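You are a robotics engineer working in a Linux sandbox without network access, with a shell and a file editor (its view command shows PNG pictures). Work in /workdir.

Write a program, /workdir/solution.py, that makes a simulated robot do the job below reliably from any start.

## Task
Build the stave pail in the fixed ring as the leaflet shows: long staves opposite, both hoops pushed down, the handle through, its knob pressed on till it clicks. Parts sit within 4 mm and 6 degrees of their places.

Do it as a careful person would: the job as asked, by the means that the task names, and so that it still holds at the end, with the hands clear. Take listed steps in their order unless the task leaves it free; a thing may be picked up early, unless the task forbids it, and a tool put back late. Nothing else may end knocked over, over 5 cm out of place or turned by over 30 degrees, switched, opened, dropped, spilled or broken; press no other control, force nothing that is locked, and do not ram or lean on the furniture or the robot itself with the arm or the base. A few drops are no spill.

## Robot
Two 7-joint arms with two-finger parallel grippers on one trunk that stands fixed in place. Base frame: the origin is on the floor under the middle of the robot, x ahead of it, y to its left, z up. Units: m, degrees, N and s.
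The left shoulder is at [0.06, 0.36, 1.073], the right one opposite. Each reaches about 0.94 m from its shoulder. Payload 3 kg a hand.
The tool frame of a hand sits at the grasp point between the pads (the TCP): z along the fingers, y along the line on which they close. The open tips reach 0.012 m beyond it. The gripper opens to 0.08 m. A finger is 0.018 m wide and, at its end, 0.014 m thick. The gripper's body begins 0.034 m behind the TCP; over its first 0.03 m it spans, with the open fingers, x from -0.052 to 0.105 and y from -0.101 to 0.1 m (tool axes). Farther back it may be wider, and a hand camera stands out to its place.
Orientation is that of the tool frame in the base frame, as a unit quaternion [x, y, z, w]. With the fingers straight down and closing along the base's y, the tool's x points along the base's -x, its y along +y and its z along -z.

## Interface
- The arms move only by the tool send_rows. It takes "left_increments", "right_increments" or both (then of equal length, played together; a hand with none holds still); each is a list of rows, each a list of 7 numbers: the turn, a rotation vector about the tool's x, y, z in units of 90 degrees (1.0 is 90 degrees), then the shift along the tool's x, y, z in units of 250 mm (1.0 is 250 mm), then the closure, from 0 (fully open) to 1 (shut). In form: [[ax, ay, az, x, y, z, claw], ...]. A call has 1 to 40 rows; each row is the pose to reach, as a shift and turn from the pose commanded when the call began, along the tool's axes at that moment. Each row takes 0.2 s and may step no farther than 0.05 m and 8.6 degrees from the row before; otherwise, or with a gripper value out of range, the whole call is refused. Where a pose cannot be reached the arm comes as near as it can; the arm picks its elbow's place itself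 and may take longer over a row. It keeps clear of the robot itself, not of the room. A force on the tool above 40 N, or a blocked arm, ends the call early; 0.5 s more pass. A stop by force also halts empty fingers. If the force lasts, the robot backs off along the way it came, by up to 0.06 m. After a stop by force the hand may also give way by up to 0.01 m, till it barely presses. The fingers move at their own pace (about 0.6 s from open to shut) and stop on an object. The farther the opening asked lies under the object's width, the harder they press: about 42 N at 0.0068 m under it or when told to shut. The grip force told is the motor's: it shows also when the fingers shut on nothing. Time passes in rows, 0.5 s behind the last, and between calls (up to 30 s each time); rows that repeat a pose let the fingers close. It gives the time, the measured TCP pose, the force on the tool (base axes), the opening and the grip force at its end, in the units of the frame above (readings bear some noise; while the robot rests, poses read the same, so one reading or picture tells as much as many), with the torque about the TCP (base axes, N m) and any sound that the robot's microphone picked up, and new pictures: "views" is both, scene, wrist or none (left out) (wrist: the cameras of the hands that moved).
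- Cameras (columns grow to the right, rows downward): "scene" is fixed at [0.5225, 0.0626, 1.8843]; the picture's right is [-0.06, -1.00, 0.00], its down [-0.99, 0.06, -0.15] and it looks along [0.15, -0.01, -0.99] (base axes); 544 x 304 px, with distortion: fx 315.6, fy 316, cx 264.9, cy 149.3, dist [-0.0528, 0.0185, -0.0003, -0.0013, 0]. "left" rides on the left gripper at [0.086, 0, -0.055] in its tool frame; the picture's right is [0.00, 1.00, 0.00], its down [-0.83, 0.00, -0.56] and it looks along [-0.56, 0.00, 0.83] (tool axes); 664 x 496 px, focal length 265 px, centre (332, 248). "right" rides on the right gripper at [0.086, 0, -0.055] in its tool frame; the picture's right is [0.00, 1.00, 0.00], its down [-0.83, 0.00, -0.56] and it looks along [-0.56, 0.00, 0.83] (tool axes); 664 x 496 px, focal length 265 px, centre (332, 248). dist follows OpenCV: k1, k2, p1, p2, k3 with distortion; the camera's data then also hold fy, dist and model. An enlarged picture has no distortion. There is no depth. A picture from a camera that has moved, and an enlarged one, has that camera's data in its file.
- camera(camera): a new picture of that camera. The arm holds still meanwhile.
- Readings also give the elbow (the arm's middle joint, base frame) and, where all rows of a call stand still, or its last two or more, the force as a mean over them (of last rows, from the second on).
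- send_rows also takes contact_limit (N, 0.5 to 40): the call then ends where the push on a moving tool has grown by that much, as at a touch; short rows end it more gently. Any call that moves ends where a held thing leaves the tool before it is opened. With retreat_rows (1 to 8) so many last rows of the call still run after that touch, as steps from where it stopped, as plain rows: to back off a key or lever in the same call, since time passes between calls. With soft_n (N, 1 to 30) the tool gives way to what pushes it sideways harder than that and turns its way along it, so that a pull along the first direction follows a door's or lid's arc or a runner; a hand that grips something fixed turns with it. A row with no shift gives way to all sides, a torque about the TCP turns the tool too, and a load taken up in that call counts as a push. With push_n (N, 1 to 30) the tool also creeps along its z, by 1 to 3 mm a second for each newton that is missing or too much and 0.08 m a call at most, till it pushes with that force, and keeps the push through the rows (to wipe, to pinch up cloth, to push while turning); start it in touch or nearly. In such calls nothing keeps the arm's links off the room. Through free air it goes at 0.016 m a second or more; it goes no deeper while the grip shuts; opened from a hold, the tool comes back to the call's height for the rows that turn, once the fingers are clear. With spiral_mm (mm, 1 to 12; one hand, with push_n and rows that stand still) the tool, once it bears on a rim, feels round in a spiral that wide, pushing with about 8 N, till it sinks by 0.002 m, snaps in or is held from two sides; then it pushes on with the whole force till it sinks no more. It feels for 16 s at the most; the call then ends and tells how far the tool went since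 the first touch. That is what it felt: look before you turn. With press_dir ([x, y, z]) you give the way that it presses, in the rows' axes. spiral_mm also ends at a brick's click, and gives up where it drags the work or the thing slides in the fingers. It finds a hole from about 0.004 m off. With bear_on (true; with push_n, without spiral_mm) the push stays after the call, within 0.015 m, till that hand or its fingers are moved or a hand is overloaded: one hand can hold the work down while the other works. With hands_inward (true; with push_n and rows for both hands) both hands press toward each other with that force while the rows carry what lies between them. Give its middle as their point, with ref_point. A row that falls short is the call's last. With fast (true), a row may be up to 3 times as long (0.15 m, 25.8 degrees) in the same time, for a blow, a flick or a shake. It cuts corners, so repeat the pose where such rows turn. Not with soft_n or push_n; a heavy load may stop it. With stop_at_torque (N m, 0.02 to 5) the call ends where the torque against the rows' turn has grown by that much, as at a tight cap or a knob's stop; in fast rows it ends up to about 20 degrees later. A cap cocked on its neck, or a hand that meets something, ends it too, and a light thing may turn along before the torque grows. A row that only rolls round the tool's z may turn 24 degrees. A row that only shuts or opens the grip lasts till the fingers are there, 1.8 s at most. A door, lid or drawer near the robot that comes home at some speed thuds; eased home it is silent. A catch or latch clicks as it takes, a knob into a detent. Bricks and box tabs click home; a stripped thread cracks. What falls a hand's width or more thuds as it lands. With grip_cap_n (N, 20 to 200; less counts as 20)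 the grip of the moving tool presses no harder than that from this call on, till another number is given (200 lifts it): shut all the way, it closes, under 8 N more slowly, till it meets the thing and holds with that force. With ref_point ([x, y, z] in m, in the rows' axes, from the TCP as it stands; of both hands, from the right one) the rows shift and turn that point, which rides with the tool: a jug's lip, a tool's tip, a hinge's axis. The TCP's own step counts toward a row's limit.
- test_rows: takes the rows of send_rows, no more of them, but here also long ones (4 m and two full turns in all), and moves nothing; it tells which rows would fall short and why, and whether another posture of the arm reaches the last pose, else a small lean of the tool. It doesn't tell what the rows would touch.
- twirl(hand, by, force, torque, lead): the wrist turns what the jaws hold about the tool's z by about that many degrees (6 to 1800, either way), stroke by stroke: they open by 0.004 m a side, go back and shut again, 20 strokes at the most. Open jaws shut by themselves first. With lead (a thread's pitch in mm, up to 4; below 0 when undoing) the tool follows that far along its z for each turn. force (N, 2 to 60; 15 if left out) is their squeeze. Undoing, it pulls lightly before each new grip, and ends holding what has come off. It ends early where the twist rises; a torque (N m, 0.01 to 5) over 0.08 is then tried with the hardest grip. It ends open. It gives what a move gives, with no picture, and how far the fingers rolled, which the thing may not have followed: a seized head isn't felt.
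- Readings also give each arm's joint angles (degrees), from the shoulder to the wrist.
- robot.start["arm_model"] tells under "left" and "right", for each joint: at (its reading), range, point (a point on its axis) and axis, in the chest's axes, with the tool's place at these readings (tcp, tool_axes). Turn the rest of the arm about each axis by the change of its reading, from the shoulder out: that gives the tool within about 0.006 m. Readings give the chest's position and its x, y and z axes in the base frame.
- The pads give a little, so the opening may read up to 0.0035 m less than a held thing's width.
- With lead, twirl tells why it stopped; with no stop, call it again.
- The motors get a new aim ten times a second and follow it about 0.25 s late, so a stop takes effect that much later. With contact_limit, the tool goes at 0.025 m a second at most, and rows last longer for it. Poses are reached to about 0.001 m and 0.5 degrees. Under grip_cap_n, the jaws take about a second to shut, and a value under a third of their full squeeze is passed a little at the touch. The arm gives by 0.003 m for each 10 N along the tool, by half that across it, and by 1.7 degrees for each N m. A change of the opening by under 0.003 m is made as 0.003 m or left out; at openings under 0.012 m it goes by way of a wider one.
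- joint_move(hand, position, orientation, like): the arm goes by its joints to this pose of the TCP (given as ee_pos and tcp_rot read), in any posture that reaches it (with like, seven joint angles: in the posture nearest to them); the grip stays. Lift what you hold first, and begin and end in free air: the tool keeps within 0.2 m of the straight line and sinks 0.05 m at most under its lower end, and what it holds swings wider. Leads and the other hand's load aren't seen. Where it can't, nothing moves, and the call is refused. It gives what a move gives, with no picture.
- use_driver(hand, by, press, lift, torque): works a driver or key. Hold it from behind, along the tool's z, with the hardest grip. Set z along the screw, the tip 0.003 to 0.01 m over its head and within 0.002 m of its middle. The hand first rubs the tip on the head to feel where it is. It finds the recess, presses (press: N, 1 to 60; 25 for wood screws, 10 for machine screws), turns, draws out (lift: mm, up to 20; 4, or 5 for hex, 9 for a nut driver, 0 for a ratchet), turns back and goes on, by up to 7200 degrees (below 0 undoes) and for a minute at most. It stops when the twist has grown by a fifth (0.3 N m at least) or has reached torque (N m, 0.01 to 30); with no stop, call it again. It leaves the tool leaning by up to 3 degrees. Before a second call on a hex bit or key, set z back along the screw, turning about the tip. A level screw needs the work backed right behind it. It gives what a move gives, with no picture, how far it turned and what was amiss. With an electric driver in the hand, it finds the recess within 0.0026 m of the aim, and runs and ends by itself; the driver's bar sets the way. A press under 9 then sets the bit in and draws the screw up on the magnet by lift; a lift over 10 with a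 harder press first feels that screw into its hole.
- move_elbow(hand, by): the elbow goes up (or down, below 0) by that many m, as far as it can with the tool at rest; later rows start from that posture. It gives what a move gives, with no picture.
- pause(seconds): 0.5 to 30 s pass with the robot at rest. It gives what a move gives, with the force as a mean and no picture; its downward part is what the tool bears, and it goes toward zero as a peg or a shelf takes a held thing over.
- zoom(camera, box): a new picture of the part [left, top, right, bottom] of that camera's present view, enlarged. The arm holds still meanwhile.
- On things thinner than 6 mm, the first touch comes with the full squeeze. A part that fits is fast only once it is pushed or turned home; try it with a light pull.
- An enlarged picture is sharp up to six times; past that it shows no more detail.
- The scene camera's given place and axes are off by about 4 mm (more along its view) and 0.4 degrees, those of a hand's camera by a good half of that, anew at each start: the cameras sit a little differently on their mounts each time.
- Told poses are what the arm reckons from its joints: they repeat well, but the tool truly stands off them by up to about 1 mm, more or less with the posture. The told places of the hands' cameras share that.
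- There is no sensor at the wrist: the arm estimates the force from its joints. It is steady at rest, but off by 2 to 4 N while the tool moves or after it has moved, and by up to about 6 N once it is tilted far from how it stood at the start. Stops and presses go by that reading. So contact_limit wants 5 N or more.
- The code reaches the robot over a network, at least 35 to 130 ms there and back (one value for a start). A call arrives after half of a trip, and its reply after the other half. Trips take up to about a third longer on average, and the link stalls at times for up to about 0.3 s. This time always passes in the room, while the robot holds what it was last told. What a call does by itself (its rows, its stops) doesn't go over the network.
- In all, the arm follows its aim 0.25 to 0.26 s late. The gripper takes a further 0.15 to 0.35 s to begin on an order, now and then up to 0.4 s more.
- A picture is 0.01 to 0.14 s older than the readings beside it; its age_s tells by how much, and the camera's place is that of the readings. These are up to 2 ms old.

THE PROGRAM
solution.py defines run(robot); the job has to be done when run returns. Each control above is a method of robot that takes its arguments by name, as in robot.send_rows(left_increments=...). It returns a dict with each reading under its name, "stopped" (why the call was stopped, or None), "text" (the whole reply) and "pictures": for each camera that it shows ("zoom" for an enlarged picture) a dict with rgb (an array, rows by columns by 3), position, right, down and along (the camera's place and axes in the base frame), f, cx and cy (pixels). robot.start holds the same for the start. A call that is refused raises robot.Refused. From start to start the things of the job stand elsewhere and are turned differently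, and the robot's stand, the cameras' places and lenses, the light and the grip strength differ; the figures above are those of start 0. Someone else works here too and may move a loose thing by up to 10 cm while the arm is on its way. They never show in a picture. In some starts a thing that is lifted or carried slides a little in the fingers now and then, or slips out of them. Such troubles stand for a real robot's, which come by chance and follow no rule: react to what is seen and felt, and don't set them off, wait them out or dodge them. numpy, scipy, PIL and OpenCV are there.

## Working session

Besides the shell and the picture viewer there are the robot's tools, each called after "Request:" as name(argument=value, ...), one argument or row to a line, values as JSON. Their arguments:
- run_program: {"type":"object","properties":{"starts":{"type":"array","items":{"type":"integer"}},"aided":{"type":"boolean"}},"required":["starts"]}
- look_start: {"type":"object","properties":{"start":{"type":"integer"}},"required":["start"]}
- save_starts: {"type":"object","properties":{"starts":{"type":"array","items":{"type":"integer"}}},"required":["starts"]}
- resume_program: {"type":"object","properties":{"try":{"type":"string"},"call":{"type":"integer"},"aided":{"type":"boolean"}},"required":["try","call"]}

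Start 0 reads:
time: 0.0
left_ee_pos: [0.6455, 0.2258, 1.0794]
left_tcp_rot: [0.0, 1.0, 0.0, -0.001]
left_wrist_force: [0.0, 0.0, 0.0]
left_torque: [0.0, 0.0, 0.0]
left_gripper_width: 0.0799
left_grasp_force: 0.1
left_joint angles: [7.3, 8.8, 5.9, 106.0, -1.0, 65.3, 13.6]
left_elbow: [0.1879, 0.3349, 1.3729]
right_ee_pos: [0.5846, -0.2564, 0.9981]
right_tcp_rot: [-0.001, 1.0, -0.001, 0.0]
right_wrist_force: [0.0, 0.0, 0.0]
right_torque: [0.0, 0.0, 0.0]
right_gripper_width: 0.0799
right_grasp_force: 0.0
right_joint angles: [6.0, 2.8, 5.2, 126.6, -0.5, 50.7, 11.4]
right_elbow: [0.156, -0.3419, 1.3851]
chest position: [0.0001, 0.0, 1.073]
chest axes: [[1.0, 0.0, 0.0], [0.0, 1.0, 0.0], [0.0, 0.0, 1.0]]
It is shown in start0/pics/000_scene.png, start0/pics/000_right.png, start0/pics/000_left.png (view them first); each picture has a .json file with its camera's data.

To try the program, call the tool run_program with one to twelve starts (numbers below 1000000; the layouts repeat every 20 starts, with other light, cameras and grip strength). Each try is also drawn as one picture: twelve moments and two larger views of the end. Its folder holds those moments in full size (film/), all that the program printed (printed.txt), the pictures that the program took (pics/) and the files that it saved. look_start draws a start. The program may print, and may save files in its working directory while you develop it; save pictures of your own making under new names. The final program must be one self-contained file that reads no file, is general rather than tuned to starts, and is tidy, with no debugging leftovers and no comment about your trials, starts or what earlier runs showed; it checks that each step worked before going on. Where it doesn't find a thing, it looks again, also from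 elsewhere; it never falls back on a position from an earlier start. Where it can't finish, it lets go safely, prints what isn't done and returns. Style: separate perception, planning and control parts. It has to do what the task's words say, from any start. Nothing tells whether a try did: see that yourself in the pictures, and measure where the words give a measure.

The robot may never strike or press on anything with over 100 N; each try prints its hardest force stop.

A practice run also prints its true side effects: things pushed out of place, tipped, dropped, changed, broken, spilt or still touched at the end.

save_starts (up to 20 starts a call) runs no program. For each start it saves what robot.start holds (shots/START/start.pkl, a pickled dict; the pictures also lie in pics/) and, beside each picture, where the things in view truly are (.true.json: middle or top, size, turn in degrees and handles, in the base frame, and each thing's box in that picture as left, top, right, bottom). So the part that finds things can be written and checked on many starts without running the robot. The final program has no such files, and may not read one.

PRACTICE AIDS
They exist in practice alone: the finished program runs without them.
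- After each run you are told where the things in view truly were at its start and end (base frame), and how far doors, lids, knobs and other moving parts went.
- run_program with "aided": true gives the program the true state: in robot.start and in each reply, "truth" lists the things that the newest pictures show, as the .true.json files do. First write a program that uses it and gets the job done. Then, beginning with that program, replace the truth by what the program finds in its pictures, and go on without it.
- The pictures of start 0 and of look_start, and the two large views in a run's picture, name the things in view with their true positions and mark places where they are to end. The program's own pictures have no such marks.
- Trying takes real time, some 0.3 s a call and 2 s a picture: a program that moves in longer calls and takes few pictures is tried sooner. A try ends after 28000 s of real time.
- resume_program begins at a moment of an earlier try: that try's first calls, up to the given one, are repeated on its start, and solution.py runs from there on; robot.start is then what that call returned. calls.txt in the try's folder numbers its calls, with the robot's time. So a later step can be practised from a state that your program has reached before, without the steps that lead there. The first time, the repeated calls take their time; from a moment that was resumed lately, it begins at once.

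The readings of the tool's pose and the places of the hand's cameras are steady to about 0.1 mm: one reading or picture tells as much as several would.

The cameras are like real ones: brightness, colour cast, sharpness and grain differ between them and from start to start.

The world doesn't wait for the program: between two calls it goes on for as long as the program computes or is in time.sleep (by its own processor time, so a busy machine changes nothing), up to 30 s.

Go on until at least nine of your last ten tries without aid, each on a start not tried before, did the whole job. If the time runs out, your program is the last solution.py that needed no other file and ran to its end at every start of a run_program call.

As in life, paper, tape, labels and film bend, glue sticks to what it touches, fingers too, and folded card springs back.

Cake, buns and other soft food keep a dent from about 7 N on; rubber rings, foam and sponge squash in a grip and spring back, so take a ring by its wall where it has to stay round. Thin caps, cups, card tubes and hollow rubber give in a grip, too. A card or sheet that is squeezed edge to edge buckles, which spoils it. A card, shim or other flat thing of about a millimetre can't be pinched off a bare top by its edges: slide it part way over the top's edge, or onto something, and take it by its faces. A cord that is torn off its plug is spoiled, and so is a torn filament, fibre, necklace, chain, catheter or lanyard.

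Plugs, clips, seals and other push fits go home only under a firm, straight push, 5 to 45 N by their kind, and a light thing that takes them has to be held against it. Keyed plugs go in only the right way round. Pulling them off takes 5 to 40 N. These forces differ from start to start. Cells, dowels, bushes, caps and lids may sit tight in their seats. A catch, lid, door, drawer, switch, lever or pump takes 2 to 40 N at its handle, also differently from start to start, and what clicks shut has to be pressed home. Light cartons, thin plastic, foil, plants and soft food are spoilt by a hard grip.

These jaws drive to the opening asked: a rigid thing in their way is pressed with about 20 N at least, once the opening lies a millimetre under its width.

```bash
cd /workdir; ls -laR . | head -50; cat start0/pics/*.json; nproc; free -g; python3 -V
```

```text
.:
total 16
drwxr-xr-x  4 agent agent 4096 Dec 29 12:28 .
drwxr-xr-x 22 root  root  4096 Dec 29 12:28 ..
drwxr-xr-x  2 agent agent 4096 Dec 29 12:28 pics
drwxr-xr-x  3 agent agent 4096 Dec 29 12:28 start0

./pics:
total 8
drwxr-xr-x 2 agent agent 4096 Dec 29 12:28 .
drwxr-xr-x 4 agent agent 4096 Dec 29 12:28 ..

./start0:
total 12
drwxr-xr-x 3 agent agent 4096 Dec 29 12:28 .
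drwxr-xr-x 4 agent agent 4096 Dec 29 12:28 ..
drwxr-xr-x 2 agent agent 4096 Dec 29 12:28 pics

./start0/pics:
total 1144
drwxr-xr-x 2 agent agent   4096 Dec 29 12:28 .
drwxr-xr-x 3 agent agent   4096 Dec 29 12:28 ..
-rw-r--r-- 1 agent agent    193 Jan  1  1970 000_left.json
-rw-r--r-- 1 agent agent 445461 Jan  1  1970 000_left.png
-rw-r--r-- 1 agent agent    197 Jan  1  1970 000_right.json
-rw-r--r-- 1 agent agent 444957 Jan  1  1970 000_right.png
-rw-r--r-- 1 agent agent    279 Jan  1  1970 000_scene.json
-rw-r--r-- 1 agent agent 257061 Jan  1  1970 000_scene.png
{"position": [0.5603, 0.2255, 1.1343], "right": [0.0002, 1.0, -0.0003], "down": [0.8272, 0.0, 0.5618], "along": [0.5618, -0.0004, -0.8272], "f": 265.2, "cx": 332.0, "cy": 248.0, "age_s": 0.111}{"position": [0.4984, -0.2557, 1.0522], "right": [-0.0013, 1.0, -0.0029], "down": [0.8271, 0.0027, 0.5619], "along": [0.562, -0.0017, -0.8271], "f": 265.2, "cx": 332.0, "cy": 248.0, "age_s": 0.117}{"position": [0.5225, 0.0626, 1.8843], "right": [-0.0558, -0.9984, 0.0], "down": [-0.9865, 0.0551, -0.1541], "along": [0.1538, -0.0086, -0.9881], "f": 315.6, "cx": 264.9, "cy": 149.3, "fy": 316.0, "dist": [-0.0528, 0.0185, -0.0003, -0.0013, 0], "model": "radial", "age_s": 0.109}2
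               total        used        free      shared  buff/cache   available
Mem:               3           0           3           0           0           3
Swap:              0           0           0
Python 3.13.15
```

View /workdir/start0/pics/000_scene.png

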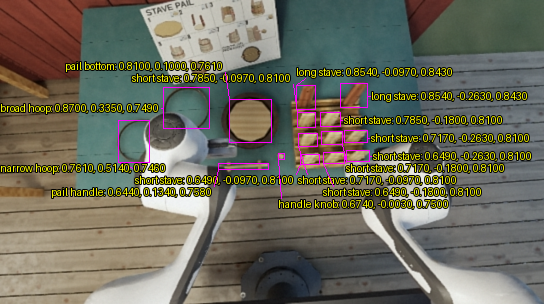

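View /workdir/start0/pics/000_right.png

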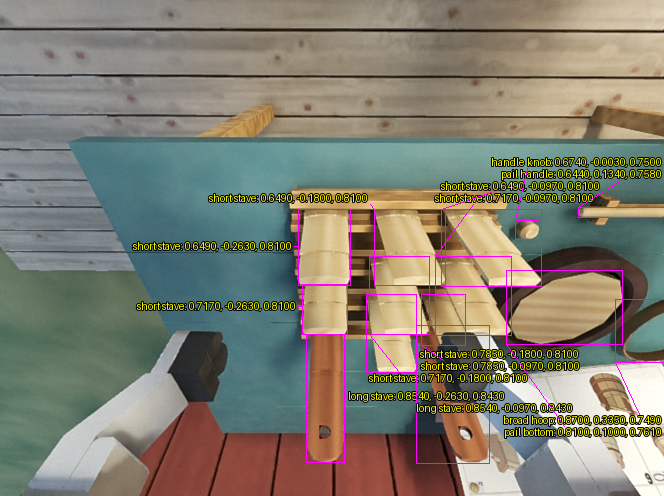

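View /workdir/start0/pics/000_left.png

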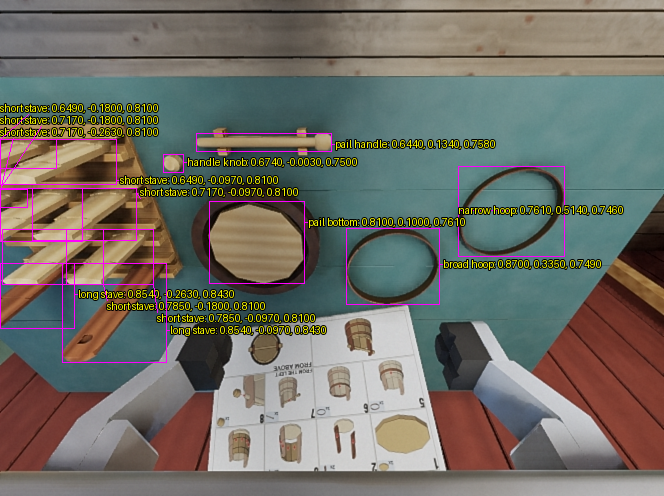

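Request:
save_starts(
  starts=[0,1,2,3,4,5,6,7,8,9,10,11,12,13,14,15,16,17,18,19],
)

```text
shots/0: start.pkl, pics/000_scene.true.json, pics/000_right.true.json, pics/000_left.true.json
shots/1: start.pkl, pics/000_scene.true.json, pics/000_right.true.json, pics/000_left.true.json
shots/2: start.pkl, pics/000_scene.true.json, pics/000_right.true.json, pics/000_left.true.json
shots/3: start.pkl, pics/000_scene.true.json, pics/000_right.true.json, pics/000_left.true.json
shots/4: start.pkl, pics/000_scene.true.json, pics/000_right.true.json, pics/000_left.true.json
shots/5: start.pkl, pics/000_scene.true.json, pics/000_right.true.json, pics/000_left.true.json
shots/6: start.pkl, pics/000_scene.true.json, pics/000_right.true.json, pics/000_left.true.json
shots/7: start.pkl, pics/000_scene.true.json, pics/000_right.true.json, pics/000_left.true.json
shots/8: start.pkl, pics/000_scene.true.json, pics/000_right.true.json, pics/000_left.true.json
shots/9: start.pkl, pics/000_scene.true.json, pics/000_right.true.json, pics/000_left.true.json
shots/10: start.pkl, pics/000_scene.true.json, pics/000_right.true.json, pics/000_left.true.json
shots/11: start.pkl, pics/000_scene.true.json, pics/000_right.true.json, pics/000_left.true.json
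shots/12: start.pkl, pics/000_scene.true.json, pics/000_right.true.json, pics/000_left.true.json
shots/13: start.pkl, pics/000_scene.true.json, pics/000_right.true.json, pics/000_left.true.json
shots/14: start.pkl, pics/000_scene.true.json, pics/000_right.true.json, pics/000_left.true.json
shots/15: start.pkl, pics/000_scene.true.json, pics/000_right.true.json, pics/000_left.true.json
shots/16: start.pkl, pics/000_scene.true.json, pics/000_right.true.json, pics/000_left.true.json
shots/17: start.pkl, pics/000_scene.true.json, pics/000_right.true.json, pics/000_left.true.json
shots/18: start.pkl, pics/000_scene.true.json, pics/000_right.true.json, pics/000_left.true.json
shots/19: start.pkl, pics/000_scene.true.json, pics/000_right.true.json, pics/000_left.true.json
```

```bash
cd /workdir; ls -R shots/0; cat shots/0/pics/000_scene.true.json; python3 -c "
import pickle
d=pickle.load(open('shots/0/start.pkl','rb'))
for k,v in d.items():
    if k=='pictures':
        for c,p in v.items(): print(c,{a:(b.shape if a=='rgb' else b) for a,b in p.items()})
    else: print(k,v)
"; pip list 2>/dev/null
```

```text
shots/0:
pics
start.pkl

shots/0/pics:
000_left.json
000_left.png
000_left.true.json
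000_right.json
000_right.png
000_right.true.json
000_scene.json
000_scene.png
000_scene.true.json
{"time_s": 0.0, "things": [{"name": "long stave", "centre": [0.854, -0.263, 0.843], "size": [0.024, 0.051, 0.19], "yaw": -180.0, "tilt": 0, "foot_top_z": [0.748, 0.938], "box": [340, 83, 367, 107]}, {"name": "short stave", "centre": [0.785, -0.18, 0.81], "size": [0.021, 0.051, 0.125], "yaw": -180.0, "tilt": 0, "foot_top_z": [0.748, 0.873], "box": [320, 112, 340, 126]}, {"name": "short stave", "centre": [0.785, -0.097, 0.81], "size": [0.021, 0.051, 0.125], "yaw": -180.0, "tilt": 0, "foot_top_z": [0.748, 0.873], "box": [297, 112, 315, 127]}, {"name": "short stave", "centre": [0.717, -0.263, 0.81], "size": [0.021, 0.051, 0.125], "yaw": -180.0, "tilt": 0, "foot_top_z": [0.748, 0.873], "box": [344, 130, 367, 142]}, {"name": "short stave", "centre": [0.717, -0.18, 0.81], "size": [0.021, 0.051, 0.125], "yaw": -180.0, "tilt": 0, "foot_top_z": [0.748, 0.873], "box": [321, 131, 342, 144]}, {"name": "long stave", "centre": [0.854, -0.097, 0.843], "size": [0.024, 0.051, 0.19], "yaw": -180.0, "tilt": 0, "foot_top_z": [0.748, 0.938], "box": [296, 85, 315, 109]}, {"name": "short stave", "centre": [0.717, -0.097, 0.81], "size": [0.021, 0.051, 0.125], "yaw": -180.0, "tilt": 0, "foot_top_z": [0.748, 0.873], "box": [298, 133, 317, 146]}, {"name": "short stave", "centre": [0.649, -0.263, 0.81], "size": [0.021, 0.051, 0.125], "yaw": -180.0, "tilt": 0, "foot_top_z": [0.748, 0.873], "box": [346, 150, 369, 161]}, {"name": "short stave", "centre": [0.649, -0.18, 0.81], "size": [0.021, 0.051, 0.125], "yaw": -180.0, "tilt": 0, "foot_top_z": [0.748, 0.873], "box": [323, 152, 344, 163]}, {"name": "short stave", "centre": [0.649, -0.097, 0.81], "size": [0.021, 0.051, 0.125], "yaw": -180.0, "tilt": 0, "foot_top_z":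 [0.748, 0.873], "box": [300, 154, 319, 164]}, {"name": "broad hoop", "centre": [0.87, 0.335, 0.749], "size": [0.167, 0.167, 0.018], "yaw": -90.0, "tilt": 0, "foot_top_z": [0.74, 0.758], "box": [163, 87, 209, 128]}, {"name": "narrow hoop", "centre": [0.761, 0.514, 0.746], "size": [0.156, 0.156, 0.012], "yaw": -86.0, "tilt": 0, "foot_top_z": [0.74, 0.752], "box": [118, 120, 149, 162]}, {"name": "pail handle", "centre": [0.644, 0.134, 0.758], "size": [0.022, 0.022, 0.18], "yaw": 0.0, "tilt": 90, "foot_top_z": [0.745, 0.77], "box": [218, 163, 268, 169]}, {"name": "handle knob", "centre": [0.674, -0.003, 0.75], "size": [0.022, 0.022, 0.02], "yaw": 25.0, "tilt": 0, "foot_top_z": [0.74, 0.76], "box": [278, 153, 284, 159]}, {"name": "pail bottom", "centre": [0.81, 0.1, 0.761], "size": [0.15, 0.158, 0.012], "yaw": -90.0, "tilt": 0, "foot_top_z": [0.755, 0.767], "box": [229, 99, 271, 142]}]}stopped None
text time: 0.0
left_ee_pos: [0.6455, 0.2258, 1.0794]
left_tcp_rot: [0.0, 1.0, 0.0, -0.001]
left_wrist_force: [0.0, 0.0, 0.0]
left_torque: [0.0, 0.0, 0.0]
left_gripper_width: 0.0799
left_grasp_force: 0.1
left_joint angles: [7.3, 8.8, 5.9, 106.0, -1.0, 65.3, 13.6]
left_elbow: [0.1879, 0.3349, 1.3729]
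right_ee_pos: [0.5846, -0.2564, 0.9981]
right_tcp_rot: [-0.001, 1.0, -0.001, 0.0]
right_wrist_force: [0.0, 0.0, 0.0]
right_torque: [0.0, 0.0, 0.0]
right_gripper_width: 0.0799
right_grasp_force: 0.0
right_joint angles: [6.0, 2.8, 5.2, 126.6, -0.5, 50.7, 11.4]
right_elbow: [0.156, -0.3419, 1.3851]
chest position: [0.0001, 0.0, 1.073]
chest axes: [[1.0, 0.0, 0.0], [0.0, 1.0, 0.0], [0.0, 0.0, 1.0]]
time 0.0
left_ee_pos [0.6455, 0.2258, 1.0794]
left_tcp_rot [0.0, 1.0, 0.0, -0.001]
left_wrist_force [0.0, 0.0, 0.0]
left_torque [0.0, 0.0, 0.0]
left_gripper_width 0.0799
left_grasp_force 0.1
left_joint angles [7.3, 8.8, 5.9, 106.0, -1.0, 65.3, 13.6]
left_elbow [0.1879, 0.3349, 1.3729]
right_ee_pos [0.5846, -0.2564, 0.9981]
right_tcp_rot [-0.001, 1.0, -0.001, 0.0]
right_wrist_force [0.0, 0.0, 0.0]
right_torque [0.0, 0.0, 0.0]
right_gripper_width 0.0799
right_grasp_force 0.0
right_joint angles [6.0, 2.8, 5.2, 126.6, -0.5, 50.7, 11.4]
right_elbow [0.156, -0.3419, 1.3851]
chest position [0.0001, 0.0, 1.073]
chest axes [[1.0, 0.0, 0.0], [0.0, 1.0, 0.0], [0.0, 0.0, 1.0]]
scene {'position': array([0.5225, 0.0626, 1.8843]), 'right': array([-0.0558, -0.9984,  0.    ]), 'down': array([-0.9865,  0.0551, -0.1541]), 'along': array([ 0.1538, -0.0086, -0.9881]), 'f': 315.6, 'cx': 264.9, 'cy': 149.3, 'fy': 316.0, 'dist': array([-0.0528,  0.0185, -0.0003, -0.0013,  0.    ]), 'model': 'radial', 'age_s': 0.109, 'rgb': (304, 544, 3)}
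right {'position': array([ 0.4984, -0.2557,  1.0522]), 'right': array([-0.0013,  1.    , -0.0029]), 'down': array([0.8271, 0.0027, 0.5619]), 'along': array([ 0.562 , -0.0017, -0.8271]), 'f': 265.2, 'cx': 332.0, 'cy': 248.0, 'age_s': 0.117, 'rgb': (496, 664, 3)}
left {'position': array([0.5603, 0.2255, 1.1343]), 'right': array([ 2.e-04,  1.e+00, -3.e-04]), 'down': array([0.8272, 0.    , 0.5618]), 'along': array([ 5.618e-01, -4.000e-04, -8.272e-01]), 'f': 265.2, 'cx': 332.0, 'cy': 248.0, 'age_s': 0.111, 'rgb': (496, 664, 3)}
arm_model {'left': {'at': [7.33, 8.85, 5.9, 105.97, -0.99, 65.29, 13.59], 'range': [[-164.0, 164.0], [-99.0, 99.0], [-164.0, 164.0], [6.0, 174.0], [-164.0, 164.0], [-33.0, 179.0], [-209.0, 119.0]], 'point': [[0.06, 0.36, 0.0], [0.06, 0.36, 0.0], [0.1082, 0.3538, 0.3122], [0.1876, 0.335, 0.2996], [0.5604, 0.2464, 0.2136], [0.5604, 0.2464, 0.2136], [0.6458, 0.2258, 0.1065]], 'axis': [[0.0, 0.0, -1.0], [0.1276, 0.9918, 0.0], [-0.1526, 0.0196, -0.9881], [0.2277, 0.9736, -0.0158], [-0.8826, 0.2132, 0.419], [0.2347, 0.9721, -0.0002], [0.0011, -0.0001, 1.0]], 'slides': [False, False, False, False, False, False, False], 'tcp': [0.6457, 0.2258, 0.0065], 'tool_axes': [[-1.0, -0.0003, 0.0011], [-0.0003, 1.0, 0.0001], [-0.0011, 0.0001, -1.0]]}, 'right': {'at': [6.03, 2.76, 5.19, 126.59, -0.48, 50.72, 11.44], 'range': [[-164.0, 164.0], [-99.0, 99.0], [-164.0, 164.0], [6.0, 174.0], [-164.0, 164.0], [-33.0, 179.0], [-209.0, 119.0]], 'point': [[0.06, -0.36, 0.0], [0.06, -0.36, 0.0], [0.0751, -0.3584, 0.3156], [0.1559, -0.3424, 0.3117], [0.4984, -0.2736, 0.1321], [0.4984, -0.2736, 0.1321], [0.5846, -0.2563, 0.025]], 'axis': [[0.0, 0.0, 1.0], [-0.1051, 0.9945, 0.0], [0.0478, 0.0051, 0.9988], [-0.1946, 0.9809, 0.0044], [0.7581, 0.1532, -0.6339], [-0.1998, 0.9798, -0.0021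], [-0.0006, -0.0023, -1.0]], 'slides': [False, False, False, False, False, False, False], 'tcp': [0.5845, -0.2565, -0.075], 'tool_axes': [[-1.0, -0.0014, 0.0006], [-0.0014, 1.0, -0.0023], [-0.0006, -0.0023, -1.0]]}}
```

```bash
cd /workdir; python3 -c "
import json,pickle,numpy as np
from PIL import Image
for s in range(20):
    d=pickle.load(open(f'shots/{s}/start.pkl','rb'))
    T={}
    for c in ['scene','left','right']:
        for t in json.load(open(f'shots/{s}/pics/000_{c}.true.json'))['things']:
            T[(t['name'],tuple(t['centre']))]=t
    print('==',s,d['left_ee_pos'],d['right_ee_pos'],d['chest position'],d['pictures']['scene']['position'],d['pictures']['scene']['f'])
    for k in sorted(T):
        t=T[k]
        if 'short' in k[0]: continue
        print('  ',k[0],t['centre'],t['size'],t['yaw'],t['tilt'],t['foot_top_z'])
    sh=[T[k] for k in sorted(T) if 'short' in k[0]]
    print('   short',len(sh),[ (t['centre'][:2],t['yaw']) for t in sh], sh[0]['size'])
ims=[Image.fromarray(pickle.load(open(f'shots/{s}/start.pkl','rb'))['pictures']['scene']['rgb']) for s in range(20)]
for h in range(2):
    W=Image.new('RGB',(544*3,304*4))
    for i,im in enumerate(ims[h*12:h*12+12]): W.paste(im,(i%3*544,i//3*304))
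    W.save(f'pics/scenes{h}.png')
"; pip list 2>/dev/null; which gcc g++
```

```text
== 0 [0.6455, 0.2258, 1.0794] [0.5846, -0.2564, 0.9981] [0.0001, 0.0, 1.073] [0.5225 0.0626 1.8843] 315.6
   broad hoop [0.87, 0.335, 0.749] [0.167, 0.167, 0.018] -90.0 0 [0.74, 0.758]
   handle knob [0.674, -0.003, 0.75] [0.022, 0.022, 0.02] 25.0 0 [0.74, 0.76]
   long stave [0.854, -0.263, 0.843] [0.024, 0.051, 0.19] -180.0 0 [0.748, 0.938]
   long stave [0.854, -0.097, 0.843] [0.024, 0.051, 0.19] -180.0 0 [0.748, 0.938]
   narrow hoop [0.761, 0.514, 0.746] [0.156, 0.156, 0.012] -86.0 0 [0.74, 0.752]
   pail bottom [0.81, 0.1, 0.761] [0.15, 0.158, 0.012] -90.0 0 [0.755, 0.767]
   pail handle [0.644, 0.134, 0.758] [0.022, 0.022, 0.18] 0.0 90 [0.745, 0.77]
   short 8 [([0.649, -0.263], -180.0), ([0.649, -0.18], -180.0), ([0.649, -0.097], -180.0), ([0.717, -0.263], -180.0), ([0.717, -0.18], -180.0), ([0.717, -0.097], -180.0), ([0.785, -0.18], -180.0), ([0.785, -0.097], -180.0)] [0.021, 0.051, 0.125]
== 1 [0.6199, 0.2349, 1.0281] [0.5354, -0.2311, 1.0685] [0.0001, 0.0002, 1.073] [ 0.5505 -0.1964  1.7838] 315.0
   broad hoop [0.87, 0.335, 0.749] [0.167, 0.167, 0.018] -90.0 0 [0.74, 0.758]
   handle knob [0.671, 0.014, 0.75] [0.022, 0.022, 0.02] -19.0 0 [0.74, 0.76]
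   long stave [0.854, -0.263, 0.843] [0.024, 0.051, 0.19] -180.0 0 [0.748, 0.938]
   long stave [0.854, -0.097, 0.843] [0.024, 0.051, 0.19] -180.0 0 [0.748, 0.938]
   narrow hoop [0.688, 0.414, 0.746] [0.156, 0.156, 0.012] -86.0 0 [0.74, 0.752]
   pail bottom [0.81, 0.1, 0.761] [0.15, 0.158, 0.012] -90.0 0 [0.755, 0.767]
   pail handle [0.644, 0.134, 0.758] [0.022, 0.022, 0.18] 0.0 90 [0.745, 0.77]
   short 8 [([0.649, -0.263], -180.0), ([0.649, -0.18], -180.0), ([0.649, -0.097], -180.0), ([0.717, -0.263], -180.0), ([0.717, -0.18], -180.0), ([0.717, -0.097], -180.0), ([0.785, -0.18], -180.0), ([0.785, -0.097], -180.0)] [0.021, 0.051, 0.125]
== 2 [0.5748, 0.2238, 1.0671] [0.5962, -0.3171, 1.0755] [-0.0002, -0.0001, 1.0731] [0.5108 0.167  1.8391] 322.5
   broad hoop [0.882, 0.308, 0.749] [0.167, 0.167, 0.018] -89.0 0 [0.74, 0.758]
   handle knob [0.639, -0.006, 0.75] [0.022, 0.022, 0.02] -2.0 0 [0.74, 0.76]
   long stave [0.854, -0.263, 0.843] [0.024, 0.051, 0.19] -180.0 0 [0.748, 0.938]
   long stave [0.854, -0.097, 0.843] [0.024, 0.051, 0.19] -180.0 0 [0.748, 0.938]
   narrow hoop [0.685, 0.489, 0.746] [0.156, 0.156, 0.012] -94.0 0 [0.74, 0.752]
   pail bottom [0.81, 0.1, 0.761] [0.15, 0.158, 0.012] -90.0 0 [0.755, 0.767]
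   pail handle [0.644, 0.134, 0.758] [0.022, 0.022, 0.18] 0.0 90 [0.745, 0.77]
   short 8 [([0.649, -0.263], -180.0), ([0.649, -0.18], -180.0), ([0.649, -0.097], -180.0), ([0.717, -0.263], -180.0), ([0.717, -0.18], -180.0), ([0.717, -0.097], -180.0), ([0.785, -0.18], -180.0), ([0.785, -0.097], -180.0)] [0.021, 0.051, 0.125]
== 3 [0.6181, 0.1286, 1.0426] [0.5624, -0.3335, 1.0128] [-0.0001, -0.0001, 1.0728] [ 0.4272 -0.0708  1.8065] 301.8
   broad hoop [0.876, 0.328, 0.749] [0.167, 0.167, 0.018] -88.0 0 [0.74, 0.758]
   handle knob [0.693, -0.025, 0.75] [0.022, 0.022, 0.02] -7.0 0 [0.74, 0.76]
   long stave [0.854, -0.263, 0.843] [0.024, 0.051, 0.19] -180.0 0 [0.748, 0.938]
   long stave [0.854, -0.097, 0.843] [0.024, 0.051, 0.19] -180.0 0 [0.748, 0.938]
   narrow hoop [0.692, 0.483, 0.746] [0.156, 0.156, 0.012] -90.0 0 [0.74, 0.752]
   pail bottom [0.81, 0.1, 0.761] [0.15, 0.158, 0.012] -90.0 0 [0.755, 0.767]
   pail handle [0.644, 0.134, 0.758] [0.022, 0.022, 0.18] 0.0 90 [0.745, 0.77]
   short 8 [([0.649, -0.263], -180.0), ([0.649, -0.18], -180.0), ([0.649, -0.097], -180.0), ([0.717, -0.263], -180.0), ([0.717, -0.18], -180.0), ([0.717, -0.097], -180.0), ([0.785, -0.18], -180.0), ([0.785, -0.097], -180.0)] [0.021, 0.051, 0.125]
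== 4 [0.6556, 0.1296, 1.0298] [0.5409, -0.288, 1.0962] [-0.0002, -0.0, 1.0731] [ 0.499  -0.2845  2.1603] 400.6
   broad hoop [0.882, 0.335, 0.749] [0.167, 0.167, 0.018] -87.0 0 [0.74, 0.758]
   handle knob [0.681, 0.003, 0.75] [0.022, 0.022, 0.02] 25.0 0 [0.74, 0.76]
   long stave [0.854, -0.263, 0.843] [0.024, 0.051, 0.19] -180.0 0 [0.748, 0.938]
   long stave [0.854, -0.097, 0.843] [0.024, 0.051, 0.19] -180.0 0 [0.748, 0.938]
   narrow hoop [0.686, 0.45, 0.746] [0.156, 0.156, 0.012] -98.0 0 [0.74, 0.752]
   pail bottom [0.81, 0.1, 0.761] [0.15, 0.158, 0.012] -90.0 0 [0.755, 0.767]
   pail handle [0.644, 0.134, 0.758] [0.022, 0.022, 0.18] 0.0 90 [0.745, 0.77]
   short 8 [([0.649, -0.263], -180.0), ([0.649, -0.18], -180.0), ([0.649, -0.097], -180.0), ([0.717, -0.263], -180.0), ([0.717, -0.18], -180.0), ([0.717, -0.097], -180.0), ([0.785, -0.18], -180.0), ([0.785, -0.097], -180.0)] [0.021, 0.051, 0.125]
== 5 [0.5371, 0.1269, 1.0264] [0.6054, -0.2955, 1.0191] [-0.0, 0.0001, 1.073] [ 0.5369 -0.1972  1.8114] 329.7
   broad hoop [0.925, 0.348, 0.749] [0.167, 0.167, 0.018] -99.0 0 [0.74, 0.758]
   handle knob [0.603, 0.009, 0.75] [0.022, 0.022, 0.02] 9.0 0 [0.74, 0.76]
   long stave [0.854, -0.263, 0.843] [0.024, 0.051, 0.19] -180.0 0 [0.748, 0.938]
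   long stave [0.854, -0.097, 0.843] [0.024, 0.051, 0.19] -180.0 0 [0.748, 0.938]
   narrow hoop [0.708, 0.396, 0.746] [0.156, 0.156, 0.012] -96.0 0 [0.74, 0.752]
   pail bottom [0.81, 0.1, 0.761] [0.15, 0.158, 0.012] -90.0 0 [0.755, 0.767]
   pail handle [0.644, 0.134, 0.758] [0.022, 0.022, 0.18] 0.0 90 [0.745, 0.77]
   short 8 [([0.649, -0.263], -180.0), ([0.649, -0.18], -180.0), ([0.649, -0.097], -180.0), ([0.717, -0.263], -180.0), ([0.717, -0.18], -180.0), ([0.717, -0.097], -180.0), ([0.785, -0.18], -180.0), ([0.785, -0.097], -180.0)] [0.021, 0.051, 0.125]
== 6 [0.6071, 0.1273, 1.0091] [0.526, -0.2309, 1.072] [-0.0001, 0.0, 1.073] [ 0.538  -0.0437  1.843 ] 294.6
   broad hoop [0.889, 0.372, 0.749] [0.167, 0.167, 0.018] -98.0 0 [0.74, 0.758]
   handle knob [0.599, -0.008, 0.75] [0.022, 0.022, 0.02] 1.0 0 [0.74, 0.76]
   long stave [0.854, -0.263, 0.843] [0.024, 0.051, 0.19] -180.0 0 [0.748, 0.938]
   long stave [0.854, -0.097, 0.843] [0.024, 0.051, 0.19] -180.0 0 [0.748, 0.938]
   narrow hoop [0.669, 0.491, 0.746] [0.156, 0.156, 0.012] -90.0 0 [0.74, 0.752]
   pail bottom [0.81, 0.1, 0.761] [0.15, 0.158, 0.012] -90.0 0 [0.755, 0.767]
   pail handle [0.644, 0.134, 0.758] [0.022, 0.022, 0.18] 0.0 90 [0.745, 0.77]
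   short 8 [([0.649, -0.263], -180.0), ([0.649, -0.18], -180.0), ([0.649, -0.097], -180.0), ([0.717, -0.263], -180.0), ([0.717, -0.18], -180.0), ([0.717, -0.097], -180.0), ([0.785, -0.18], -180.0), ([0.785, -0.097], -180.0)] [0.021, 0.051, 0.125]
== 7 [0.6446, 0.2593, 1.0713] [0.5219, -0.2393, 1.0151] [-0.0001, 0.0002, 1.073] [0.5558 0.3134 1.8068] 286.8
   broad hoop [0.895, 0.337, 0.749] [0.167, 0.167, 0.018] -84.0 0 [0.74, 0.758]
   handle knob [0.63, 0.007, 0.75] [0.022, 0.022, 0.02] 25.0 0 [0.74, 0.76]
   long stave [0.854, -0.263, 0.843] [0.024, 0.051, 0.19] -180.0 0 [0.748, 0.938]
   long stave [0.854, -0.097, 0.843] [0.024, 0.051, 0.19] -180.0 0 [0.748, 0.938]
   narrow hoop [0.693, 0.359, 0.746] [0.156, 0.156, 0.012] -90.0 0 [0.74, 0.752]
   pail bottom [0.81, 0.1, 0.761] [0.15, 0.158, 0.012] -90.0 0 [0.755, 0.767]
   pail handle [0.644, 0.134, 0.758] [0.022, 0.022, 0.18] 0.0 90 [0.745, 0.77]
   short 8 [([0.649, -0.263], -180.0), ([0.649, -0.18], -180.0), ([0.649, -0.097], -180.0), ([0.717, -0.263], -180.0), ([0.717, -0.18], -180.0), ([0.717, -0.097], -180.0), ([0.785, -0.18], -180.0), ([0.785, -0.097], -180.0)] [0.021, 0.051, 0.125]
== 8 [0.5393, 0.1286, 1.0185] [0.5723, -0.2992, 1.0202] [-0.0001, 0.0, 1.0728] [0.4839 0.0048 1.8605] 337.3
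   broad hoop [0.889, 0.381, 0.749] [0.167, 0.167, 0.018] -88.0 0 [0.74, 0.758]
   handle knob [0.659, -0.018, 0.75] [0.022, 0.022, 0.02] 5.0 0 [0.74, 0.76]
   long stave [0.854, -0.263, 0.843] [0.024, 0.051, 0.19] -180.0 0 [0.748, 0.938]
   long stave [0.854, -0.097, 0.843] [0.024, 0.051, 0.19] -180.0 0 [0.748, 0.938]
   narrow hoop [0.671, 0.354, 0.746] [0.156, 0.156, 0.012] -94.0 0 [0.74, 0.752]
   pail bottom [0.81, 0.1, 0.761] [0.15, 0.158, 0.012] -90.0 0 [0.755, 0.767]
   pail handle [0.644, 0.134, 0.758] [0.022, 0.022, 0.18] 0.0 90 [0.745, 0.77]
   short 8 [([0.649, -0.263], -180.0), ([0.649, -0.18], -180.0), ([0.649, -0.097], -180.0), ([0.717, -0.263], -180.0), ([0.717, -0.18], -180.0), ([0.717, -0.097], -180.0), ([0.785, -0.18], -180.0), ([0.785, -0.097], -180.0)] [0.021, 0.051, 0.125]
== 9 [0.6052, 0.2218, 1.0533] [0.4907, -0.3249, 0.9995] [0.0001, -0.0, 1.073] [0.4199 0.0866 1.8524] 348.5
   broad hoop [0.918, 0.333, 0.749] [0.167, 0.167, 0.018] -102.0 0 [0.74, 0.758]
   handle knob [0.63, -0.021, 0.75] [0.022, 0.022, 0.02] 0.0 0 [0.74, 0.76]
   long stave [0.854, -0.263, 0.843] [0.024, 0.051, 0.19] -180.0 0 [0.748, 0.938]
   long stave [0.854, -0.097, 0.843] [0.024, 0.051, 0.19] -180.0 0 [0.748, 0.938]
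   narrow hoop [0.693, 0.497, 0.746] [0.156, 0.156, 0.012] -110.0 0 [0.74, 0.752]
   pail bottom [0.81, 0.1, 0.761] [0.15, 0.158, 0.012] -90.0 0 [0.755, 0.767]
   pail handle [0.644, 0.134, 0.758] [0.022, 0.022, 0.18] 0.0 90 [0.745, 0.77]
   short 8 [([0.649, -0.263], -180.0), ([0.649, -0.18], -180.0), ([0.649, -0.097], -180.0), ([0.717, -0.263], -180.0), ([0.717, -0.18], -180.0), ([0.717, -0.097], -180.0), ([0.785, -0.18], -180.0), ([0.785, -0.097], -180.0)] [0.021, 0.051, 0.125]
== 10 [0.6252, 0.2469, 1.0873] [0.4763, -0.2454, 1.0896] [-0.0, 0.0, 1.073] [ 0.5056 -0.68    1.4175] 376.8
   broad hoop [0.883, 0.32, 0.749] [0.167, 0.167, 0.018] -90.0 0 [0.74, 0.758]
   handle knob [0.641, -0.015, 0.75] [0.022, 0.022, 0.02] -2.0 0 [0.74, 0.76]
   long stave [0.854, -0.263, 0.843] [0.024, 0.051, 0.19] -180.0 0 [0.748, 0.938]
   long stave [0.854, -0.097, 0.843] [0.024, 0.051, 0.19] -180.0 0 [0.748, 0.938]
   narrow hoop [0.686, 0.448, 0.746] [0.156, 0.156, 0.012] -84.0 0 [0.74, 0.752]
   pail bottom [0.81, 0.1, 0.761] [0.15, 0.158, 0.012] -90.0 0 [0.755, 0.767]
   pail handle [0.644, 0.134, 0.758] [0.022, 0.022, 0.18] 0.0 90 [0.745, 0.77]
   short 8 [([0.649, -0.263], -180.0), ([0.649, -0.18], -180.0), ([0.649, -0.097], -180.0), ([0.717, -0.263], -180.0), ([0.717, -0.18], -180.0), ([0.717, -0.097], -180.0), ([0.785, -0.18], -180.0), ([0.785, -0.097], -180.0)] [0.021, 0.051, 0.125]
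== 11 [0.6608, 0.1718, 1.0666] [0.5375, -0.2452, 0.9994] [0.0, 0.0001, 1.0729] [0.5235 0.1087 1.7748] 339.4
   broad hoop [0.875, 0.31, 0.749] [0.167, 0.167, 0.018] -92.0 0 [0.74, 0.758]
   handle knob [0.726, -0.018, 0.75] [0.022, 0.022, 0.02] 6.0 0 [0.74, 0.76]
   long stave [0.854, -0.263, 0.843] [0.024, 0.051, 0.19] -180.0 0 [0.748, 0.938]
   long stave [0.854, -0.097, 0.843] [0.024, 0.051, 0.19] -180.0 0 [0.748, 0.938]
   narrow hoop [0.686, 0.383, 0.746] [0.156, 0.156, 0.012] -88.0 0 [0.74, 0.752]
   pail bottom [0.81, 0.1, 0.761] [0.15, 0.158, 0.012] -90.0 0 [0.755, 0.767]
   pail handle [0.644, 0.134, 0.758] [0.022, 0.022, 0.18] 0.0 90 [0.745, 0.77]
   short 8 [([0.649, -0.263], -180.0), ([0.649, -0.18], -180.0), ([0.649, -0.097], -180.0), ([0.717, -0.263], -180.0), ([0.717, -0.18], -180.0), ([0.717, -0.097], -180.0), ([0.785, -0.18], -180.0), ([0.785, -0.097], -180.0)] [0.021, 0.051, 0.125]
== 12 [0.5548, 0.12, 1.0045] [0.5168, -0.2544, 1.0456] [0.0001, 0.0001, 1.0729] [ 0.5136 -0.1372  1.8112] 274.2
   broad hoop [0.895, 0.377, 0.749] [0.167, 0.167, 0.018] -80.0 0 [0.74, 0.758]
   handle knob [0.636, 0.015, 0.75] [0.022, 0.022, 0.02] 14.0 0 [0.74, 0.76]
   long stave [0.854, -0.263, 0.843] [0.024, 0.051, 0.19] -180.0 0 [0.748, 0.938]
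   long stave [0.854, -0.097, 0.843] [0.024, 0.051, 0.19] -180.0 0 [0.748, 0.938]
   narrow hoop [0.683, 0.435, 0.746] [0.156, 0.156, 0.012] -88.0 0 [0.74, 0.752]
   pail bottom [0.81, 0.1, 0.761] [0.15, 0.158, 0.012] -90.0 0 [0.755, 0.767]
   pail handle [0.644, 0.134, 0.758] [0.022, 0.022, 0.18] 0.0 90 [0.745, 0.77]
   short 8 [([0.649, -0.263], -180.0), ([0.649, -0.18], -180.0), ([0.649, -0.097], -180.0), ([0.717, -0.263], -180.0), ([0.717, -0.18], -180.0), ([0.717, -0.097], -180.0), ([0.785, -0.18], -180.0), ([0.785, -0.097], -180.0)] [0.021, 0.051, 0.125]
== 13 [0.5464, 0.2063, 1.0685] [0.5169, -0.2322, 1.0526] [0.0001, -0.0, 1.0732] [0.5151 0.1273 1.8031] 346.1
   broad hoop [0.908, 0.359, 0.749] [0.167, 0.167, 0.018] -100.0 0 [0.74, 0.758]
   handle knob [0.694, 0.025, 0.75] [0.022, 0.022, 0.02] 23.0 0 [0.74, 0.76]
   long stave [0.854, -0.263, 0.843] [0.024, 0.051, 0.19] -180.0 0 [0.748, 0.938]
   long stave [0.854, -0.097, 0.843] [0.024, 0.051, 0.19] -180.0 0 [0.748, 0.938]
   narrow hoop [0.689, 0.442, 0.746] [0.156, 0.156, 0.012] -87.0 0 [0.74, 0.752]
   pail bottom [0.81, 0.1, 0.761] [0.15, 0.158, 0.012] -90.0 0 [0.755, 0.767]
   pail handle [0.644, 0.134, 0.758] [0.022, 0.022, 0.18] 0.0 90 [0.745, 0.77]
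   short 8 [([0.649, -0.263], -180.0), ([0.649, -0.18], -180.0), ([0.649, -0.097], -180.0), ([0.717, -0.263], -180.0), ([0.717, -0.18], -180.0), ([0.717, -0.097], -180.0), ([0.785, -0.18], -180.0), ([0.785, -0.097], -180.0)] [0.021, 0.051, 0.125]
== 14 [0.6463, 0.2545, 1.0259] [0.5467, -0.2929, 1.0855] [0.0001, -0.0002, 1.073] [0.4684 0.1177 1.8299] 392.1
   broad hoop [0.907, 0.306, 0.749] [0.167, 0.167, 0.018] -90.0 0 [0.74, 0.758]
   handle knob [0.628, -0.012, 0.75] [0.022, 0.022, 0.02] -5.0 0 [0.74, 0.76]
   long stave [0.854, -0.263, 0.843] [0.024, 0.051, 0.19] -180.0 0 [0.748, 0.938]
   long stave [0.854, -0.097, 0.843] [0.024, 0.051, 0.19] -180.0 0 [0.748, 0.938]
   narrow hoop [0.686, 0.427, 0.746] [0.156, 0.156, 0.012] -81.0 0 [0.74, 0.752]
   pail bottom [0.81, 0.1, 0.761] [0.15, 0.158, 0.012] -90.0 0 [0.755, 0.767]
   pail handle [0.644, 0.134, 0.758] [0.022, 0.022, 0.18] 0.0 90 [0.745, 0.77]
   short 8 [([0.649, -0.263], -180.0), ([0.649, -0.18], -180.0), ([0.649, -0.097], -180.0), ([0.717, -0.263], -180.0), ([0.717, -0.18], -180.0), ([0.717, -0.097], -180.0), ([0.785, -0.18], -180.0), ([0.785, -0.097], -180.0)] [0.021, 0.051, 0.125]
== 15 [0.4778, 0.1923, 1.0078] [0.5728, -0.3337, 1.0782] [0.0001, 0.0001, 1.073] [0.593  0.1077 1.8458] 356.8
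   broad hoop [0.895, 0.361, 0.749] [0.167, 0.167, 0.018] -82.0 0 [0.74, 0.758]
   handle knob [0.597, 0.035, 0.75] [0.022, 0.022, 0.02] 2.0 0 [0.74, 0.76]
   long stave [0.854, -0.263, 0.843] [0.024, 0.051, 0.19] -180.0 0 [0.748, 0.938]
   long stave [0.854, -0.097, 0.843] [0.024, 0.051, 0.19] -180.0 0 [0.748, 0.938]
   narrow hoop [0.703, 0.43, 0.746] [0.156, 0.156, 0.012] -88.0 0 [0.74, 0.752]
   pail bottom [0.81, 0.1, 0.761] [0.15, 0.158, 0.012] -90.0 0 [0.755, 0.767]
   pail handle [0.644, 0.134, 0.758] [0.022, 0.022, 0.18] 0.0 90 [0.745, 0.77]
   short 8 [([0.649, -0.263], -180.0), ([0.649, -0.18], -180.0), ([0.649, -0.097], -180.0), ([0.717, -0.263], -180.0), ([0.717, -0.18], -180.0), ([0.717, -0.097], -180.0), ([0.785, -0.18], -180.0), ([0.785, -0.097], -180.0)] [0.021, 0.051, 0.125]
== 16 [0.5049, 0.1521, 1.0137] [0.508, -0.2207, 1.0774] [-0.0, -0.0001, 1.073] [0.5155 0.068  1.7995] 326.2
   broad hoop [0.883, 0.339, 0.749] [0.167, 0.167, 0.018] -89.0 0 [0.74, 0.758]
   handle knob [0.632, -0.026, 0.75] [0.022, 0.022, 0.02] 18.0 0 [0.74, 0.76]
   long stave [0.854, -0.263, 0.843] [0.024, 0.051, 0.19] -180.0 0 [0.748, 0.938]
   long stave [0.854, -0.097, 0.843] [0.024, 0.051, 0.19] -180.0 0 [0.748, 0.938]
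   narrow hoop [0.692, 0.448, 0.746] [0.156, 0.156, 0.012] -91.0 0 [0.74, 0.752]
   pail bottom [0.81, 0.1, 0.761] [0.15, 0.158, 0.012] -90.0 0 [0.755, 0.767]
   pail handle [0.644, 0.134, 0.758] [0.022, 0.022, 0.18] 0.0 90 [0.745, 0.77]
   short 8 [([0.649, -0.263], -180.0), ([0.649, -0.18], -180.0), ([0.649, -0.097], -180.0), ([0.717, -0.263], -180.0), ([0.717, -0.18], -180.0), ([0.717, -0.097], -180.0), ([0.785, -0.18], -180.0), ([0.785, -0.097], -180.0)] [0.021, 0.051, 0.125]
== 17 [0.5509, 0.1594, 1.0272] [0.6113, -0.2911, 1.0694] [-0.0, -0.0, 1.0731] [0.5277 0.4274 1.8071] 288.3
   broad hoop [0.943, 0.347, 0.749] [0.167, 0.167, 0.018] -73.0 0 [0.74, 0.758]
   handle knob [0.724, -0.012, 0.75] [0.022, 0.022, 0.02] 9.0 0 [0.74, 0.76]
   long stave [0.854, -0.263, 0.843] [0.024, 0.051, 0.19] -180.0 0 [0.748, 0.938]
   long stave [0.854, -0.097, 0.843] [0.024, 0.051, 0.19] -180.0 0 [0.748, 0.938]
   narrow hoop [0.701, 0.41, 0.746] [0.156, 0.156, 0.012] -94.0 0 [0.74, 0.752]
   pail bottom [0.81, 0.1, 0.761] [0.15, 0.158, 0.012] -90.0 0 [0.755, 0.767]
   pail handle [0.644, 0.134, 0.758] [0.022, 0.022, 0.18] 0.0 90 [0.745, 0.77]
   short 8 [([0.649, -0.263], -180.0), ([0.649, -0.18], -180.0), ([0.649, -0.097], -180.0), ([0.717, -0.263], -180.0), ([0.717, -0.18], -180.0), ([0.717, -0.097], -180.0), ([0.785, -0.18], -180.0), ([0.785, -0.097], -180.0)] [0.021, 0.051, 0.125]
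== 18 [0.6409, 0.2603, 1.003] [0.524, -0.2596, 1.0637] [-0.0, -0.0, 1.0731] [ 0.5068 -0.0304  1.8297] 326.7
   broad hoop [0.905, 0.332, 0.749] [0.167, 0.167, 0.018] -95.0 0 [0.74, 0.758]
   handle knob [0.675, 0.017, 0.75] [0.022, 0.022, 0.02] -1.0 0 [0.74, 0.76]
   long stave [0.854, -0.263, 0.843] [0.024, 0.051, 0.19] -180.0 0 [0.748, 0.938]
   long stave [0.854, -0.097, 0.843] [0.024, 0.051, 0.19] -180.0 0 [0.748, 0.938]
   narrow hoop [0.675, 0.34, 0.746] [0.156, 0.156, 0.012] -89.0 0 [0.74, 0.752]
   pail bottom [0.81, 0.1, 0.761] [0.15, 0.158, 0.012] -90.0 0 [0.755, 0.767]
   pail handle [0.644, 0.134, 0.758] [0.022, 0.022, 0.18] 0.0 90 [0.745, 0.77]
   short 8 [([0.649, -0.263], -180.0), ([0.649, -0.18], -180.0), ([0.649, -0.097], -180.0), ([0.717, -0.263], -180.0), ([0.717, -0.18], -180.0), ([0.717, -0.097], -180.0), ([0.785, -0.18], -180.0), ([0.785, -0.097], -180.0)] [0.021, 0.051, 0.125]
== 19 [0.5915, 0.1706, 1.0478] [0.52, -0.2574, 1.1025] [0.0001, 0.0002, 1.0732] [ 0.5419 -0.1243  1.8002] 297.3
   broad hoop [0.901, 0.374, 0.749] [0.167, 0.167, 0.018] -97.0 0 [0.74, 0.758]
   handle knob [0.696, -0.016, 0.75] [0.022, 0.022, 0.02] -24.0 0 [0.74, 0.76]
   long stave [0.854, -0.263, 0.843] [0.024, 0.051, 0.19] -180.0 0 [0.748, 0.938]
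   long stave [0.854, -0.097, 0.843] [0.024, 0.051, 0.19] -180.0 0 [0.748, 0.938]
   narrow hoop [0.693, 0.467, 0.746] [0.156, 0.156, 0.012] -87.0 0 [0.74, 0.752]
   pail bottom [0.81, 0.1, 0.761] [0.15, 0.158, 0.012] -90.0 0 [0.755, 0.767]
   pail handle [0.644, 0.134, 0.758] [0.022, 0.022, 0.18] 0.0 90 [0.745, 0.77]
   short 8 [([0.649, -0.263], -180.0), ([0.649, -0.18], -180.0), ([0.649, -0.097], -180.0), ([0.717, -0.263], -180.0), ([0.717, -0.18], -180.0), ([0.717, -0.097], -180.0), ([0.785, -0.18], -180.0), ([0.785, -0.097], -180.0)] [0.021, 0.051, 0.125]which: no gcc in (/usr/local/sbin:/usr/local/bin:/usr/sbin:/usr/bin:/sbin:/bin)
which: no g++ in (/usr/local/sbin:/usr/local/bin:/usr/sbin:/usr/bin:/sbin:/bin)
```

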